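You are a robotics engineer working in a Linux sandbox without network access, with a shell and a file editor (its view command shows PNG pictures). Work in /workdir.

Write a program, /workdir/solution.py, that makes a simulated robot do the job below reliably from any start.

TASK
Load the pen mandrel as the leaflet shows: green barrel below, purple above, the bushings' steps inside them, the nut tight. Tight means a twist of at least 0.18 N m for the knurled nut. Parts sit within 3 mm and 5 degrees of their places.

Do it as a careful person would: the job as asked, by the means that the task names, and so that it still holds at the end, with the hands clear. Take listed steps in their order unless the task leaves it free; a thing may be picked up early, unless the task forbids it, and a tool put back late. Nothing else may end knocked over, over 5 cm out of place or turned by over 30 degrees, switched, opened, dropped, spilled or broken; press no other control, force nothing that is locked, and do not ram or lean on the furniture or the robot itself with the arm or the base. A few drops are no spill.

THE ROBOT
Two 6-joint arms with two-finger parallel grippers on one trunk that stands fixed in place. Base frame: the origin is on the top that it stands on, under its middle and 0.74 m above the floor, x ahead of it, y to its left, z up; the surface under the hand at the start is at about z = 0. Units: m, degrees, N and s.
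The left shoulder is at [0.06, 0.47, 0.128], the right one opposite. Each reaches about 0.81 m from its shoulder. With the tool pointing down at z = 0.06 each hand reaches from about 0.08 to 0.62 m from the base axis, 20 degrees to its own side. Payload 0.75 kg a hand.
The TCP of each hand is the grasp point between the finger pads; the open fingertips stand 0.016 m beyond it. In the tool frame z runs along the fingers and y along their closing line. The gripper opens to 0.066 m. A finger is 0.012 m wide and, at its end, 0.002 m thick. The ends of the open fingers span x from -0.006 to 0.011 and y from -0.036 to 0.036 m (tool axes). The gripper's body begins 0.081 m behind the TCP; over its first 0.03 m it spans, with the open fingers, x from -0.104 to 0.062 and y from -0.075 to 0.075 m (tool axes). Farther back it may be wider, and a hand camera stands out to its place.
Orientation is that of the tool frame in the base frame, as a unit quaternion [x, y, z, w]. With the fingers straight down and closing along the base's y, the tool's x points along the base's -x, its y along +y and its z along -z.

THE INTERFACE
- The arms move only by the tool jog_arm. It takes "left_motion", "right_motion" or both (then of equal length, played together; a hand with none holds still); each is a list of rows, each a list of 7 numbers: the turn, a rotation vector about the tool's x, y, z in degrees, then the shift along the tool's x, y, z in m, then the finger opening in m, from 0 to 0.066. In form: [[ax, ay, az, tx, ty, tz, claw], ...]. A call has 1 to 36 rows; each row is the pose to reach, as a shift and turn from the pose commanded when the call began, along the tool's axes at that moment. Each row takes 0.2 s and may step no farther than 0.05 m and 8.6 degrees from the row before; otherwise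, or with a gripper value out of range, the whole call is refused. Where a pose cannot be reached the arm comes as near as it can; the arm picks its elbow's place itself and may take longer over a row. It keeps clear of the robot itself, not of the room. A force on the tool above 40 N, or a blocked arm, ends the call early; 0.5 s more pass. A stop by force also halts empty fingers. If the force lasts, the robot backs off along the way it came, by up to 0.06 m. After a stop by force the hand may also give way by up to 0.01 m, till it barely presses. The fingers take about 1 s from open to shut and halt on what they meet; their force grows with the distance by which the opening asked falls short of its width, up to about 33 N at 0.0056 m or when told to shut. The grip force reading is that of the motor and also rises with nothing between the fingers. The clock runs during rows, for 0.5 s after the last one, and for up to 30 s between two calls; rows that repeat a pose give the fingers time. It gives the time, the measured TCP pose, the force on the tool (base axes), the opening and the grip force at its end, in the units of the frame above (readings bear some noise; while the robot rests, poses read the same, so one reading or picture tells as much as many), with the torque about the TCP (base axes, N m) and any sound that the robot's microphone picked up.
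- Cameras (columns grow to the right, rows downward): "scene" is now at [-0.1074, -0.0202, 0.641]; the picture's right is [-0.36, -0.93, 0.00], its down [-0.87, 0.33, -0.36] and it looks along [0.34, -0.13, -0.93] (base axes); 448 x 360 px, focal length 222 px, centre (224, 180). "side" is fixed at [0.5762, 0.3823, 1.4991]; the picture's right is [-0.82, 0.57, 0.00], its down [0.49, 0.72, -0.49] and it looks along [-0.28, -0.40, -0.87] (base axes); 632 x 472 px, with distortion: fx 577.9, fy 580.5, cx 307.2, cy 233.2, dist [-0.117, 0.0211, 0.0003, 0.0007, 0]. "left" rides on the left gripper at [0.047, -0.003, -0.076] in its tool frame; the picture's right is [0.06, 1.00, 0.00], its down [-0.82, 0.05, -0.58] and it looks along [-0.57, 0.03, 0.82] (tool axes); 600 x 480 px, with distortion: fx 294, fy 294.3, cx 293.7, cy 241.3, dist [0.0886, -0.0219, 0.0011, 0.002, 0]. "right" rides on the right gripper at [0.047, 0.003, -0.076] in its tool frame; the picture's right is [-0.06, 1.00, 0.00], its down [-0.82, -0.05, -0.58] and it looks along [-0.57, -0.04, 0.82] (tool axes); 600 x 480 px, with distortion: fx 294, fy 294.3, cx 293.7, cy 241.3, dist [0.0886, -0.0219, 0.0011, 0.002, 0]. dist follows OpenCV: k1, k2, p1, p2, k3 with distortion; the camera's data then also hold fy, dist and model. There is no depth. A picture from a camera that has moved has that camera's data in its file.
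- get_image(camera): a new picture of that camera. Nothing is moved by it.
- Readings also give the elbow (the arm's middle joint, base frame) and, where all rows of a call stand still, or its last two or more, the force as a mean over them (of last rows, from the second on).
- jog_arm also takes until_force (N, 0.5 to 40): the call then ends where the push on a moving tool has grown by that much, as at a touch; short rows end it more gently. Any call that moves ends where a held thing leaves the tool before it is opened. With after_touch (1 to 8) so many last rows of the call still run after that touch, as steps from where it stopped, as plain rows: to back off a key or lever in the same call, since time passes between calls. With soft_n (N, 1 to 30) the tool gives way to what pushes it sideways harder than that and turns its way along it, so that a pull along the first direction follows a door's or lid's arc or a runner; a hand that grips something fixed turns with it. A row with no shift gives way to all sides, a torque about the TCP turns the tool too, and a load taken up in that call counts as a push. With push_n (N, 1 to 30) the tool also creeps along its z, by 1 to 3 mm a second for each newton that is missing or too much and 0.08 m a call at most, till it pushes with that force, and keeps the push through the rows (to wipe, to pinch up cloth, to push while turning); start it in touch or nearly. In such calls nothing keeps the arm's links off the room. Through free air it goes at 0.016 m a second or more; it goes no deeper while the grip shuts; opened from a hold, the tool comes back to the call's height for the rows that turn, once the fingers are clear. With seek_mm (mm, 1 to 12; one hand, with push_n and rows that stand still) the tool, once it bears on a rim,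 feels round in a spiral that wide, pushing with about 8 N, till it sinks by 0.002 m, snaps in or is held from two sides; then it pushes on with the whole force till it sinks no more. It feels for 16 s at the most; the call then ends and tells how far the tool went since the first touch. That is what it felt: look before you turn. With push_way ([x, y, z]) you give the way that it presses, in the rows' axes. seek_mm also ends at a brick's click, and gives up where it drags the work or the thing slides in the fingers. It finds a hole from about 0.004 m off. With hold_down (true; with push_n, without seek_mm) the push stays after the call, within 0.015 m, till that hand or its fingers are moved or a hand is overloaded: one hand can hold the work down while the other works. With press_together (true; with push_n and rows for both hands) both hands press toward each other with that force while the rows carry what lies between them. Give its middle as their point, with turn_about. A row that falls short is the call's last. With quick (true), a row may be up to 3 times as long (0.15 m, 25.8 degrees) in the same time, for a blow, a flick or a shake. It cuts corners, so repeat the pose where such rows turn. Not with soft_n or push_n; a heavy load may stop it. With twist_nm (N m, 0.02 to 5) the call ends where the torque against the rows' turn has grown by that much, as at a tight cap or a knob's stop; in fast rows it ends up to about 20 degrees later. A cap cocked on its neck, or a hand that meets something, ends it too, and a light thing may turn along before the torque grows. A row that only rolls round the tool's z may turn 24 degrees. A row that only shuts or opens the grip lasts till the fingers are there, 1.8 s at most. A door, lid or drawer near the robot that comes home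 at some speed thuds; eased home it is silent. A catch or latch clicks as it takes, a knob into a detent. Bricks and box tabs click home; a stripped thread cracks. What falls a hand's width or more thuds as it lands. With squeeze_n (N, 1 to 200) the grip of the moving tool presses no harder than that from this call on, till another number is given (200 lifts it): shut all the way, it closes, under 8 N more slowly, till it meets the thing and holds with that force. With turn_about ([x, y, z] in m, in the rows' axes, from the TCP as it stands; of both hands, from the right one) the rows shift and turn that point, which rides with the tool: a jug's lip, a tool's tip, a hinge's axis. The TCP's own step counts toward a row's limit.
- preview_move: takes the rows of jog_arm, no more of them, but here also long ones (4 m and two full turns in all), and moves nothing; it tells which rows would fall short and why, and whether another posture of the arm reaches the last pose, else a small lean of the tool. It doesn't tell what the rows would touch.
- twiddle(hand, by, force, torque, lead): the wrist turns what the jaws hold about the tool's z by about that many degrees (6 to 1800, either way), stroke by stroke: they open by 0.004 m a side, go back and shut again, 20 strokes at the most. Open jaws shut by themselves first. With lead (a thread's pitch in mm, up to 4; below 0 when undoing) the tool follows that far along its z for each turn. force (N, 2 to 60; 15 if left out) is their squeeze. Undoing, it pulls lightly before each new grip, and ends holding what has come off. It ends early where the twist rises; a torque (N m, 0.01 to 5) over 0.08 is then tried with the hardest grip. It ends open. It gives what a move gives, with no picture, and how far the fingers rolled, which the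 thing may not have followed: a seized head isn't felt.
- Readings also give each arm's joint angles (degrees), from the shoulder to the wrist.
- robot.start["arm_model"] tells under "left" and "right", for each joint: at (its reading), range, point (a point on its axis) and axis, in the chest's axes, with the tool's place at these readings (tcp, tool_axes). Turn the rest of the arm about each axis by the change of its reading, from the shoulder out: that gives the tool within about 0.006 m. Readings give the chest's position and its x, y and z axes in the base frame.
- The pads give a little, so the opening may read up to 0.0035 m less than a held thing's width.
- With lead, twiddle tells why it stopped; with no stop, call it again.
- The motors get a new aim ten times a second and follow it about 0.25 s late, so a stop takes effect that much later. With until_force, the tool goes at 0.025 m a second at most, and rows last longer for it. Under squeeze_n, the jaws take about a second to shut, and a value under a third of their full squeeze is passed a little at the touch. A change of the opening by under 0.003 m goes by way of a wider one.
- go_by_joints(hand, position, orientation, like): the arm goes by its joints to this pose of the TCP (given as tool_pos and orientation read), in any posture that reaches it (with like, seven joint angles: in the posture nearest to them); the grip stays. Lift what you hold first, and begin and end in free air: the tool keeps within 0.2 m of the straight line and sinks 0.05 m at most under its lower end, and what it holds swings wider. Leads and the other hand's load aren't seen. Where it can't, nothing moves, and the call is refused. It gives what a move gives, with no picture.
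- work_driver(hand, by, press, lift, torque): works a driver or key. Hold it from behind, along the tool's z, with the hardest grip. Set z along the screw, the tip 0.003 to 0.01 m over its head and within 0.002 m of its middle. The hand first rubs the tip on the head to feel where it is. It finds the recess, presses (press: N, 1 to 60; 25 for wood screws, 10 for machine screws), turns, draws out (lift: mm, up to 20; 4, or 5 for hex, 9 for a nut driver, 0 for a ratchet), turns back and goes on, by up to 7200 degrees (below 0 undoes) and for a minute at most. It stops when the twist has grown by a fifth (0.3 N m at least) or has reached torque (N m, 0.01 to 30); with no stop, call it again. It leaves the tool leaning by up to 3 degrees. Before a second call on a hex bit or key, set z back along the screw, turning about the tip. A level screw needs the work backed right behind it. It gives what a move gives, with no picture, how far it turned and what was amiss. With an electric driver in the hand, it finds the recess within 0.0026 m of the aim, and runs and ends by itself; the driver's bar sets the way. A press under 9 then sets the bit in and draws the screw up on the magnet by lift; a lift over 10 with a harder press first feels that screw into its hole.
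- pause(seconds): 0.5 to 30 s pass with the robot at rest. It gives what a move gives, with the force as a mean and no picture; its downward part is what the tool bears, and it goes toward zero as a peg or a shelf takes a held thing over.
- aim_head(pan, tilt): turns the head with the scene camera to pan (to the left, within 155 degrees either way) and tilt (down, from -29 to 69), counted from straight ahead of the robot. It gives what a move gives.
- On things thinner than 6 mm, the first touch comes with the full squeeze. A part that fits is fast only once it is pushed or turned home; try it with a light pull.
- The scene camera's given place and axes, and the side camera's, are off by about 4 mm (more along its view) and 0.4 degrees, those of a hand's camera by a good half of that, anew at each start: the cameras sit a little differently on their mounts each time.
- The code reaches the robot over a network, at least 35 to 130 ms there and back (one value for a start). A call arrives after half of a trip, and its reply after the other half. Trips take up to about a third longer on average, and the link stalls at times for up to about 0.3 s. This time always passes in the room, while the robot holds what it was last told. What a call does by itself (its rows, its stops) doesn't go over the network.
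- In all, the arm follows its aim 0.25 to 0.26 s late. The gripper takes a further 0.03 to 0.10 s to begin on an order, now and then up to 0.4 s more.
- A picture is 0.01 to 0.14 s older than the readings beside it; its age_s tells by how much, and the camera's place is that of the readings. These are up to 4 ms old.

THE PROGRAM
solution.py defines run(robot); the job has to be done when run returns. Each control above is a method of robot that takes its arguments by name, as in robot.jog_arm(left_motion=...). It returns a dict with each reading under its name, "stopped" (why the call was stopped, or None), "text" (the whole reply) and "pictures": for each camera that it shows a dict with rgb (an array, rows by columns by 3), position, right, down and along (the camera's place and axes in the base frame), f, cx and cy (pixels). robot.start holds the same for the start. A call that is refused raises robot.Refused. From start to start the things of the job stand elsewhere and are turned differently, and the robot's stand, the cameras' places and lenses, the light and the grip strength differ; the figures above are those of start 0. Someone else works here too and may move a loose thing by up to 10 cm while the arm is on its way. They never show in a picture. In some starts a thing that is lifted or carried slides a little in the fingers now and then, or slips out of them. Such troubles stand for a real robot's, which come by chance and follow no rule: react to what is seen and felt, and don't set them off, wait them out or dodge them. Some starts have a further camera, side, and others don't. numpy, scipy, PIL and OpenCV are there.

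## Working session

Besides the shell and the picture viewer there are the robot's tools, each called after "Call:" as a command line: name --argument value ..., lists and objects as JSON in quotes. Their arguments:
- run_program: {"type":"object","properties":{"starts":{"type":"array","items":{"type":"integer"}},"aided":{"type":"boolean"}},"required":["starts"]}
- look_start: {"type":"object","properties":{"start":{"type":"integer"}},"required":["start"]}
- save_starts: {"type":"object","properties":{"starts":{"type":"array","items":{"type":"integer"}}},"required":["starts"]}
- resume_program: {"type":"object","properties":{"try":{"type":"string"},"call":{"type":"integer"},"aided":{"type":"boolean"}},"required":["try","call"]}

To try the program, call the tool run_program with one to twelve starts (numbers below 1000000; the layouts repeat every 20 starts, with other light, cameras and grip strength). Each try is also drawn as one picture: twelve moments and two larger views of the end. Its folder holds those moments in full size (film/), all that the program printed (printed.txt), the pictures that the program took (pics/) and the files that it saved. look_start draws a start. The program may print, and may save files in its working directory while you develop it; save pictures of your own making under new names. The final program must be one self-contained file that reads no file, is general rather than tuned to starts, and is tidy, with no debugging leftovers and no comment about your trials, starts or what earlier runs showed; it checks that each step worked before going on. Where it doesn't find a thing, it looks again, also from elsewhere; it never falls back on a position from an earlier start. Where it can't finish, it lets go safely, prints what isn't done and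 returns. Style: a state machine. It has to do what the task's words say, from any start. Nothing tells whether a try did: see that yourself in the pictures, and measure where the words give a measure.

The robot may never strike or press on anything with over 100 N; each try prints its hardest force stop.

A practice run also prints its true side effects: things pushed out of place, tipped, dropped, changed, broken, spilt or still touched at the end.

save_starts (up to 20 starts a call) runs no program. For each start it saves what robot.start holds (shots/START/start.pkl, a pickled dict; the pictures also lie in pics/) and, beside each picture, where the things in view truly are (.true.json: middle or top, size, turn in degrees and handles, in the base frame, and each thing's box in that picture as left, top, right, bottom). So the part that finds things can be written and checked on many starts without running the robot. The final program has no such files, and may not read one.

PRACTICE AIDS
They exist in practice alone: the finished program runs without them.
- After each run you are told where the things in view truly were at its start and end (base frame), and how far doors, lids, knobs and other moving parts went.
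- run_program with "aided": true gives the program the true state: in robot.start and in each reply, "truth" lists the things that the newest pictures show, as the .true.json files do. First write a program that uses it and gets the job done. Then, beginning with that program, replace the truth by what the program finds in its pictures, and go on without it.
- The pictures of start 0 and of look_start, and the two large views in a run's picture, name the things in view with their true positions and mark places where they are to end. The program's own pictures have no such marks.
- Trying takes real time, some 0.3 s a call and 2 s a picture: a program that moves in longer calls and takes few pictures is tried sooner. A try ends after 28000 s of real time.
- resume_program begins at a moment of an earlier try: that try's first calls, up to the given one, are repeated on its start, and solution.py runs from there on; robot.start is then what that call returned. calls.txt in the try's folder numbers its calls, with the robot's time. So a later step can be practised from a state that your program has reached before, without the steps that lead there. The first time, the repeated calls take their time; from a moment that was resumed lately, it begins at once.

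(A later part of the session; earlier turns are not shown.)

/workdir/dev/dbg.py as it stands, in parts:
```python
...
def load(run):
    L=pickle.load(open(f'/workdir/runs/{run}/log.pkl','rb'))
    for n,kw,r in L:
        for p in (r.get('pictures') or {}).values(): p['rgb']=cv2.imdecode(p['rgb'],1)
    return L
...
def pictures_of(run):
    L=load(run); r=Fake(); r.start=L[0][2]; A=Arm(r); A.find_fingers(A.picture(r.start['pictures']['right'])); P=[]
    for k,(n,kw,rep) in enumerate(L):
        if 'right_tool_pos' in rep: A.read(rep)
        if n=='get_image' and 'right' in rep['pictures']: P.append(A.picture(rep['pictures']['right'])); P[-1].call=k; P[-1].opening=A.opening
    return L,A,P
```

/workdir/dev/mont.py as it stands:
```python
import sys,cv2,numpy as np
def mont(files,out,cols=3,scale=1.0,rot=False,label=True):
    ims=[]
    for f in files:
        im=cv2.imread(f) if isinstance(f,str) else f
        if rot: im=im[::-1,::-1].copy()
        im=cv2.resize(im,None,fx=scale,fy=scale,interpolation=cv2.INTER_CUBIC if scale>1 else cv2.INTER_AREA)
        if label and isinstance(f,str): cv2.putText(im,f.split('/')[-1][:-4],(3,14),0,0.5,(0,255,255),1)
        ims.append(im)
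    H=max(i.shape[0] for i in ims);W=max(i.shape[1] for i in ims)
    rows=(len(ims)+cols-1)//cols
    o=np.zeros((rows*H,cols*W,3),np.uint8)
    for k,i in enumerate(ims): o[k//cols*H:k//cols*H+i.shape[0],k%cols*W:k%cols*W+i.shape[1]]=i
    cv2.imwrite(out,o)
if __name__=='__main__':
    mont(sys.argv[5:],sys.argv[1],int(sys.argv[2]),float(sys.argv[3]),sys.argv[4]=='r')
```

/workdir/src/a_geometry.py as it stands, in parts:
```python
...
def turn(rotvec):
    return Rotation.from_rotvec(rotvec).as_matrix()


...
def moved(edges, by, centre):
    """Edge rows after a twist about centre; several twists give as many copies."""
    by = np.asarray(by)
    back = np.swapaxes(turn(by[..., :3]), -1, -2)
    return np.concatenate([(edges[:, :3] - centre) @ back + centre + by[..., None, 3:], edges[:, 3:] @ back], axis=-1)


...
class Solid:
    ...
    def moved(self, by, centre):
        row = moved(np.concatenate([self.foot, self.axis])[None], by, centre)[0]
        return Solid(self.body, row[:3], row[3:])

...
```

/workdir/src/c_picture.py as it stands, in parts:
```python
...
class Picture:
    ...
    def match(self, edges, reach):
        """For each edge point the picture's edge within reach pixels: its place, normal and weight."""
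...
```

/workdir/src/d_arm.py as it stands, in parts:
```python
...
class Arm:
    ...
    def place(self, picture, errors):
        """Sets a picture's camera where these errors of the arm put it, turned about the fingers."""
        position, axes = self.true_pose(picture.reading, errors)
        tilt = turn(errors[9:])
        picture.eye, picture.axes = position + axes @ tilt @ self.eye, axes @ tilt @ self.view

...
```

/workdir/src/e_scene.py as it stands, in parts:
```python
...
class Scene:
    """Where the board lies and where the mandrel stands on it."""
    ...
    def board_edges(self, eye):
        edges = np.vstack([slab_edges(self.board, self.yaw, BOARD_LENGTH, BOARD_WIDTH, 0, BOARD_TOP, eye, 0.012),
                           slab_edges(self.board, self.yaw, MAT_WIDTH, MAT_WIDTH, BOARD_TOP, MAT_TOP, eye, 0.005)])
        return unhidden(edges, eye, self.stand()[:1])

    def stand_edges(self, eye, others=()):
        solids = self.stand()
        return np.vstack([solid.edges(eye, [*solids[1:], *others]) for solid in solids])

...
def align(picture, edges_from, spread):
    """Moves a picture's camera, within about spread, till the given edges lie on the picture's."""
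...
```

```bash
cd /workdir/dev && cat > t14.py <<'E'
from dbg import *
import os
def views_of(s):
    L,A,P=pictures_of(f'008_start{s}'); A.errors,b,y,f=pickle.load(open(f'cal{s}.pkl','rb')); sc=Scene(b,y,f); V=[]
    Q=[np.radians(L[max(k for k in range(p.call) if 'right_joint angles' in L[k][2])][2]['right_joint angles'])[A.real] for p in P]
    for p,q in zip(P,Q):
        A.place(p,A.errors); align(p,sc.edges,np.r_[np.full(3,np.radians(.6)),np.full(3,.003)])
        bd,st=sc.board_edges(p.eye),sc.stand_edges(p.eye); p.q=q; V.append((p,bd,st,p.match(np.vstack([bd,st]),2),p.focal.copy()))
        k=max(k for k in range(p.call) if 'right_joint angles' in L[k][2]); k0=max(j for j in range(k) if 'right_joint angles' in L[j][2])
        p.dq=np.tanh((np.array(L[k][2]['right_joint angles'])-L[k0][2]['right_joint angles'])[A.real]/.5); p.e0,p.a0=p.eye,p.axes
    return A,sc,V
def fk(A,q,dl=np.zeros((6,3))):
    R=np.eye(3);t=np.zeros(3); S=turn(A.hinges*(q-A.home)[:,None])
    for i in range(6): t=t+R@(A.pivots[i]-S[i]@A.pivots[i]); R=R@S[i]; t=t+R@dl[i]
    return R,t
G={'off':(5,np.radians([1.5,1.5,2,2,4])),'sag':(3,np.radians([2,2,2])),'cam':(3,np.radians([.4]*3)),'sc':(5,[.02,.02,.1,.02,.02]),'z':(1,[.003]),'tilt':(2,[.007]*2),'f':(1,[.01]),'eye':(3,[.002]*3),'len':(3,[.003]*3),'back':(6,[.005]*6),'gain':(5,[.01]*5),'mat':(3,[.005]*3)}
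for s in map(int,sys.argv[1:]):
    A,sc,V=views_of(s)
    for ex in ('','z','z tilt','z f','z eye','z len','z back','z gain','z mat','z tilt back','z tilt gain'):
        names=['off','sag','cam','sc']+ex.split(); spread=np.concatenate([G[n][1] for n in names])
        def unpack(x):
            d={n:np.zeros(G[n][0]) for n in G}; i=0
            for n in names: d[n]=x[i:i+G[n][0]]; i+=G[n][0]
            return d
        def misfit(x):
            d=unpack(x); rows=[x/spread]; bx,by,spin,sx,sy=d['sc']
            for p,bd,st,m,f0 in V:
                J,pos,ax=p.reading; w=-(J[3:].T+np.cross(J[:3].T,ax[:,2]*-.12))[:,2]
                dq=np.r_[0,d['off']]+d['back']*p.dq; dq[[1,2,4]]+=d['sag']*w[[1,2,4]]; dq[:5]+=d['gain']*(p.q-[1,0,1.7,0,1.5,0])[:5]
                dl=np.zeros((6,3)); dl[1,2],dl[2,0],dl[4,2]=d['len']
                R0,t0=fk(A,p.q); R1,t1=fk(A,p.q+dq,dl); Rd=R1@R0.T; pos=t1+Rd@(pos-t0); ax=Rd@ax; T=turn(d['cam'])
                p.eye,p.axes=pos+ax@T@(A.eye+d['eye']),ax@T@A.view; p.focal=f0*(1+d['f'][0])
                b=bd.copy(); mat=(abs(b[:,:2]-sc.board[:2])<.076).all(1)
                b[mat,:2]+=(b[mat,:2]-sc.board[:2])*d['mat'][0]; b[~mat,:2]+=(b[~mat,:2]-sc.board[:2])*d['mat'][1:]
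                E=np.vstack([moved(b,[0,0,spin,bx,by,0],sc.board),st+[sx,sy,0,0,0,0]]); E=moved(E,[*d['tilt'],0,0,0,d['z'][0]],sc.board)
                r=p.misfit(E,m); rows.append(.3*r*(1+r*r)**-.25)
            return np.concatenate(rows)
        x0=np.zeros(len(spread)); x0[:11]=A.errors[1:]
        r=least_squares(misfit,x0,x_scale=spread,ftol=1e-4); d=unpack(r.x)
        print(s,ex.ljust(12),round(r.cost,1),np.degrees(r.x[:11]).round(1),(sc.foot[:2]+d['sc'][3:]).round(4),(r.x[16:]*1e3).round(1))
E
(python3 t14.py 1 3 6 > /tmp/o1.txt & python3 t14.py 2 14 16 > /tmp/o2.txt; wait); cat /tmp/o1.txt /tmp/o2.txt
```

```text
1              80.7 [ 0.1  0.8 -0.6 -0.7 -3.6 -0.2 -2.2  2.   0.1 -0.2 -0. ] [ 0.2012 -0.2309] []
1 z            75.8 [ 0.4  0.6 -0.7 -0.9 -3.6 -0.5 -1.3  1.1  0.1 -0.2 -0. ] [ 0.2016 -0.2307] [-1.8]
1 z tilt       55.6 [ 0.1  0.7 -0.6 -0.9 -3.6 -0.6 -1.2  0.1  0.1 -0.2 -0.1] [ 0.2004 -0.2308] [-1.2  4.5  7.9]
1 z f          75.1 [ 0.4  0.6 -0.7 -0.9 -3.6 -0.6 -1.6  0.4  0.1 -0.3 -0. ] [ 0.2016 -0.2307] [-1.3 -3. ]
1 z eye        70.5 [ 0.5  0.3 -0.6 -0.9 -3.7 -0.7 -0.9  0.2  0.3 -0.3 -0.1] [ 0.2012 -0.2296] [-0.8  0.3  0.9 -0.5]
1 z len        71.9 [-0.2  0.8 -0.7 -1.  -3.6  0.7 -0.6 -0.1  0.1 -0.2 -0. ] [ 0.2015 -0.2306] [-1.9  1.3  1.8 -0. ]
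1 z back       69.4 [ 0.3  0.6 -0.6 -1.  -3.7 -0.4 -1.1  1.4  0.2 -0.2 -0. ] [ 0.2014 -0.2302] [-2.  -1.6  0.3  0.2  0.8  0.6  0.8]
1 z gain       71.0 [-0.3  0.5 -0.6 -0.9 -3.6  1.1 -0.6  0.2  0.1 -0.2 -0. ] [ 0.2007 -0.2316] [-2.4  5.5  1.3  4.9 -1.7  2.2]
1 z mat        71.8 [ 0.3  0.6 -0.7 -0.9 -3.6 -0.4 -1.2  0.9  0.1 -0.2 -0. ] [ 0.2015 -0.2308] [-1.8 -1.6 -6.3  0.2]
1 z tilt back  50.3 [ 0.1  0.7 -0.6 -1.  -3.7 -0.6 -1.1  0.5  0.1 -0.2 -0. ] [ 0.2004 -0.2303] [-1.1  5.3  6.8 -1.1 -0.  -0.1  1.3  0.5  0.8]
1 z tilt gain  46.6 [-0.7  0.6 -0.6 -0.9 -3.5  1.1 -0.2 -0.   0.1 -0.2 -0.1] [ 0.1996 -0.2317] [-1.8  6.6  7.5  4.7  3.2  6.6 -0.6  4.6]
3              37.3 [ 0.1  0.6 -0.8 -0.2  2.9 -0.6 -2.1  0.2 -0.3 -0.   0. ] [ 0.2007 -0.2308] []
3 z            36.0 [ 0.2  0.5 -0.8 -0.3  2.9 -0.7 -1.5 -0.2 -0.3 -0.   0. ] [ 0.2007 -0.2307] [-0.8]
3 z tilt       35.7 [ 0.1  0.5 -0.8 -0.3  2.9 -0.7 -1.5 -0.4 -0.3 -0.   0. ] [ 0.2006 -0.2307] [-0.5  1.2  0.2]
3 z f          36.0 [ 0.2  0.5 -0.8 -0.3  2.9 -0.7 -1.6 -0.2 -0.3 -0.   0. ] [ 0.2007 -0.2307] [-0.7 -0.1]
3 z eye        35.4 [ 0.2  0.5 -0.8 -0.3  2.9 -0.7 -1.2  0.1 -0.2  0.   0. ] [ 0.2006 -0.2306] [-1.1 -0.1  0.2  0.3]
3 z len        32.1 [-0.4  0.6 -0.8 -0.4  3.   0.3 -0.3  0.  -0.3 -0.   0. ] [ 0.2007 -0.2307] [-2.3  1.3  1.6 -1.4]
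3 z back       35.6 [ 0.2  0.5 -0.8 -0.3  2.9 -0.7 -1.5 -0.2 -0.3 -0.   0. ] [ 0.2007 -0.2306] [-0.8 -0.2  0.  -0.   0.3  0.   0.8]
3 z gain       32.6 [-0.3  0.5 -0.8 -0.3  3.   0.4 -1.  -0.5 -0.3 -0.   0. ] [ 0.2002 -0.2314] [-1.3  2.7  0.7  3.7 -0.3  2.7]
3 z mat        31.7 [ 0.3  0.5 -0.8 -0.2  2.9 -0.8 -1.6 -0.4 -0.3 -0.   0. ] [ 0.2008 -0.2306] [-0.6 -0.1 -5.   1.2]
3 z tilt back  35.3 [ 0.1  0.5 -0.8 -0.3  2.9 -0.7 -1.5 -0.4 -0.3 -0.   0. ] [ 0.2006 -0.2306] [-0.4  1.7 -0.1 -0.1 -0.  -0.1  0.4 -0.   0.9]
3 z tilt gain  31.6 [-0.5  0.5 -0.8 -0.3  3.   0.4 -0.8 -0.5 -0.3 -0.   0. ] [ 0.2001 -0.2314] [-0.5  3.8 -0.7  2.1  1.9  4.2 -0.4  3.5]
6              137.4 [-0.2  0.8  1.9  2.6  4.2  0.2 -3.9  2.8 -0.4 -0.5  0. ] [ 0.191  -0.2278] []
6 z            137.0 [-0.3  0.9  1.9  2.7  4.2  0.2 -4.2  2.8 -0.4 -0.5  0. ] [ 0.1908 -0.2279] [0.5]
6 z tilt       136.7 [-0.6  1.   1.8  2.7  4.2  0.5 -4.3  2.9 -0.4 -0.5  0. ] [ 0.191 -0.228] [ 1.4  2.7 -2.4]
6 z f          136.8 [-0.3  0.9  1.9  2.7  4.2  0.3 -4.   3.2 -0.4 -0.5  0. ] [ 0.1909 -0.2279] [0.2 1.7]
6 z eye        130.4 [-0.6  1.2  1.8  2.3  4.3  0.8 -3.4  2.2 -0.4 -0.2  0. ] [ 0.191  -0.2282] [ 0.5 -1.5 -0.  -1.8]
6 z len        130.3 [-0.4  0.6  1.8  2.8  4.   0.3 -3.4  1.1 -0.4 -0.5  0. ] [ 0.1916 -0.2269] [ 0.3 -1.7  1.4  1.1]
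6 z back       124.9 [-0.7  1.   1.7  2.8  4.5  1.  -4.3  2.1 -0.4 -0.6  0. ] [ 0.1907 -0.2292] [ 1.  -0.9  1.3  0.7 -4.5  0.2 -2. ]
6 z gain       129.3 [ 0.2  0.6  1.8  3.   4.  -1.4 -4.2 -0.4 -0.4 -0.5  0. ] [ 0.1908 -0.2279] [ 2.2  3.8  5.1 -4.1  1.  -8.3]
6 z mat        133.1 [ 0.1  0.7  1.9  2.7  4.2 -0.5 -4.   3.2 -0.4 -0.5  0. ] [ 0.1912 -0.227 ] [ 0.1  2.5 -1.5  4.9]
6 z tilt back  122.2 [-0.9  1.   1.6  2.8  4.5  1.5 -4.2  2.3 -0.4 -0.6  0. ] [ 0.1913 -0.2297] [ 0.7 -1.8 -3.6 -1.3  1.6  0.8 -5.4  0.4 -2.3]
6 z tilt gain  128.0 [-0.   0.7  1.8  3.   4.  -1.2 -4.3 -0.2 -0.4 -0.5  0. ] [ 0.1912 -0.2282] [ 2.7  1.1 -3.4  4.8  5.6 -4.7  0.6 -9.1]
2              42.8 [ 1.  -0.5 -2.2  0.1  1.  -1.5 -0.2 -1.7 -0.  -0.3 -0. ] [ 0.2044 -0.2318] []
2 z            42.2 [ 1.1 -0.6 -2.2  0.   1.  -1.6  0.1 -2.  -0.  -0.3 -0. ] [ 0.2044 -0.2317] [-0.6]
2 z tilt       40.4 [ 0.9 -0.5 -2.2 -0.   1.  -1.6  0.  -2.4 -0.  -0.3  0. ] [ 0.2041 -0.2317] [-0.   2.4  1.1]
2 z f          41.7 [ 1.  -0.6 -2.2 -0.   1.  -1.5  0.2 -1.4 -0.  -0.3  0. ] [ 0.2044 -0.2317] [-1.   2.4]
2 z eye        38.9 [ 0.9 -0.5 -2.2 -0.2  1.  -1.4  0.4 -1.4  0.  -0.2  0. ] [ 0.2043 -0.2315] [-1.  -0.7  0.2 -0. ]
2 z len        37.6 [ 0.4 -0.4 -2.2 -0.1  1.1 -0.4  1.2 -2.  -0.  -0.3  0. ] [ 0.2046 -0.2315] [-2.2  1.   2.2 -1.4]
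2 z back       38.9 [ 0.9 -0.5 -2.2  0.1  1.1 -1.3 -0.2 -1.6  0.  -0.3 -0. ] [ 0.2042 -0.2321] [-0.4 -0.9 -0.1  0.3 -1.6  1.   0.8]
2 z gain       38.2 [ 0.6 -0.5 -2.2 -0.1  1.1 -0.5  0.7 -1.1 -0.  -0.3 -0. ] [ 0.2037 -0.2327] [-1.6  4.7  1.6  3.8  0.9  4.1]
2 z mat        38.7 [ 1.2 -0.6 -2.2  0.   1.  -1.9 -0.1 -2.  -0.  -0.3  0. ] [ 0.2046 -0.2314] [-0.6 -0.4 -3.   2.9]
2 z tilt back  38.1 [ 0.8 -0.4 -2.2  0.1  1.1 -1.4 -0.2 -1.9 -0.  -0.3  0. ] [ 0.2039 -0.232 ] [-0.1  1.3  1.  -0.6 -0.1  0.2 -1.2  1.   0.8]
2 z tilt gain  35.2 [ 0.3 -0.4 -2.2 -0.1  1.1 -0.7  0.8 -1.1 -0.  -0.3  0. ] [ 0.2033 -0.2326] [-0.8  4.1  0.8  3.7  3.4  4.7  1.7  5.3]
14              40.2 [ 0.9 -0.3 -3.3  1.3  3.4 -0.8 -1.3  0.1  0.  -0.2 -0. ] [ 0.2024 -0.2347] []
14 z            39.8 [ 1.  -0.3 -3.3  1.3  3.4 -0.9 -1.  -0.1  0.  -0.2 -0. ] [ 0.2024 -0.2346] [-0.4]
14 z tilt       36.4 [ 0.5 -0.2 -3.3  1.3  3.4 -0.7 -0.9 -0.8  0.  -0.2  0. ] [ 0.2021 -0.2347] [0.8 4.9 0.1]
14 z f          38.7 [ 0.9 -0.3 -3.3  1.3  3.4 -0.8 -0.7  0.8  0.  -0.1 -0. ] [ 0.2024 -0.2347] [-1.   3.3]
14 z eye        37.0 [ 0.8 -0.2 -3.3  1.1  3.4 -0.7 -0.6  1.2  0.  -0.1  0. ] [ 0.2023 -0.2346] [-1.5 -0.6  0.1  0.6]
14 z len        36.2 [ 0.5 -0.4 -3.3  1.2  3.3 -0.2  0.4  0.1  0.  -0.2  0. ] [ 0.2027 -0.2342] [-2.5  0.1  1.7 -1.3]
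14 z back       37.4 [ 1.  -0.3 -3.3  1.3  3.4 -0.9 -1.2  0.   0.  -0.2  0. ] [ 0.2024 -0.2345] [-0.3 -0.6 -0.4  0.  -0.7 -0.6  0.4]
14 z gain       39.0 [ 0.5 -0.2 -3.3  1.3  3.4  0.2 -1.2 -0.9  0.  -0.2 -0. ] [ 0.2022 -0.235 ] [-0.5  2.9 -3.5  0.6 -1.6 -0.3]
14 z mat        37.1 [ 1.2 -0.4 -3.3  1.3  3.4 -1.3 -1.2  0.2  0.  -0.2  0. ] [ 0.2027 -0.2342] [-0.5  0.2 -1.9  3.1]
14 z tilt back  34.6 [ 0.5 -0.1 -3.3  1.3  3.4 -0.8 -1.2 -0.6 -0.  -0.2  0. ] [ 0.2021 -0.2346] [ 1.   5.4 -0.5 -0.4 -0.5 -0.1 -0.6 -0.7  0.3]
14 z tilt gain  36.0 [ 0.2 -0.1 -3.3  1.3  3.4  0.1 -0.9 -0.8  0.  -0.2  0. ] [ 0.2018 -0.2349] [ 0.6  5.1  0.1  1.5 -1.7  1.3 -1.   1.1]
16              53.6 [ 0.2  0.2  1.3 -1.4  4.8 -1.2 -1.5 -2.5 -0.2 -0.1  0.1] [ 0.2031 -0.2267] []
16 z            53.4 [ 0.2  0.2  1.3 -1.4  4.8 -1.3 -1.3 -2.6 -0.2 -0.1  0.1] [ 0.2031 -0.2266] [-0.4]
16 z tilt       51.0 [ 0.1  0.2  1.2 -1.4  4.8 -1.2 -1.4 -2.1 -0.2 -0.1  0.1] [ 0.2036 -0.2266] [-0.2  0.3 -3.2]
16 z f          53.3 [ 0.2  0.2  1.3 -1.4  4.8 -1.3 -1.3 -2.7 -0.2 -0.1  0.1] [ 0.2031 -0.2266] [-0.3 -0.4]
16 z eye        51.4 [ 0.2  0.1  1.3 -1.5  4.8 -1.4 -0.8 -1.6 -0.1 -0.1  0.1] [ 0.2029 -0.2264] [-1.1  0.2  0.4  1. ]
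16 z len        48.0 [-0.4  0.4  1.3 -1.6  4.9 -0.2 -0.2 -1.4 -0.2 -0.1  0.1] [ 0.2028 -0.2268] [-2.5  1.7  1.7 -2.4]
16 z back       48.7 [ 0.2  0.2  1.3 -1.4  4.8 -1.3 -1.2 -2.4 -0.2 -0.1  0.1] [ 0.2029 -0.2269] [-0.3  0.7 -0.3 -0.1  0.7  0.7  2.4]
16 z gain       47.6 [-0.3  0.3  1.3 -1.6  4.9 -0.  -0.4 -1.  -0.2 -0.1  0.1] [ 0.2024 -0.2276] [-1.9  3.7  1.4  4.8 -0.2  6. ]
16 z mat        51.3 [ 0.2  0.2  1.3 -1.4  4.8 -1.4 -1.3 -3.  -0.2 -0.1  0.1] [ 0.203  -0.2268] [-0.2 -1.2 -3.6  1.2]
16 z tilt back  47.4 [ 0.1  0.2  1.3 -1.4  4.8 -1.2 -1.3 -2.  -0.1 -0.1  0.1] [ 0.2032 -0.2268] [-0.1  0.1 -2.5  0.7 -0.3 -0.   0.7  0.7  1.6]
16 z tilt gain  46.1 [-0.6  0.4  1.3 -1.6  4.8  0.1 -0.5 -0.8 -0.2 -0.1  0.1] [ 0.2027 -0.2277] [-1.1  2.2 -3.5  4.7  1.8  4.4 -0.1  5.5]
```

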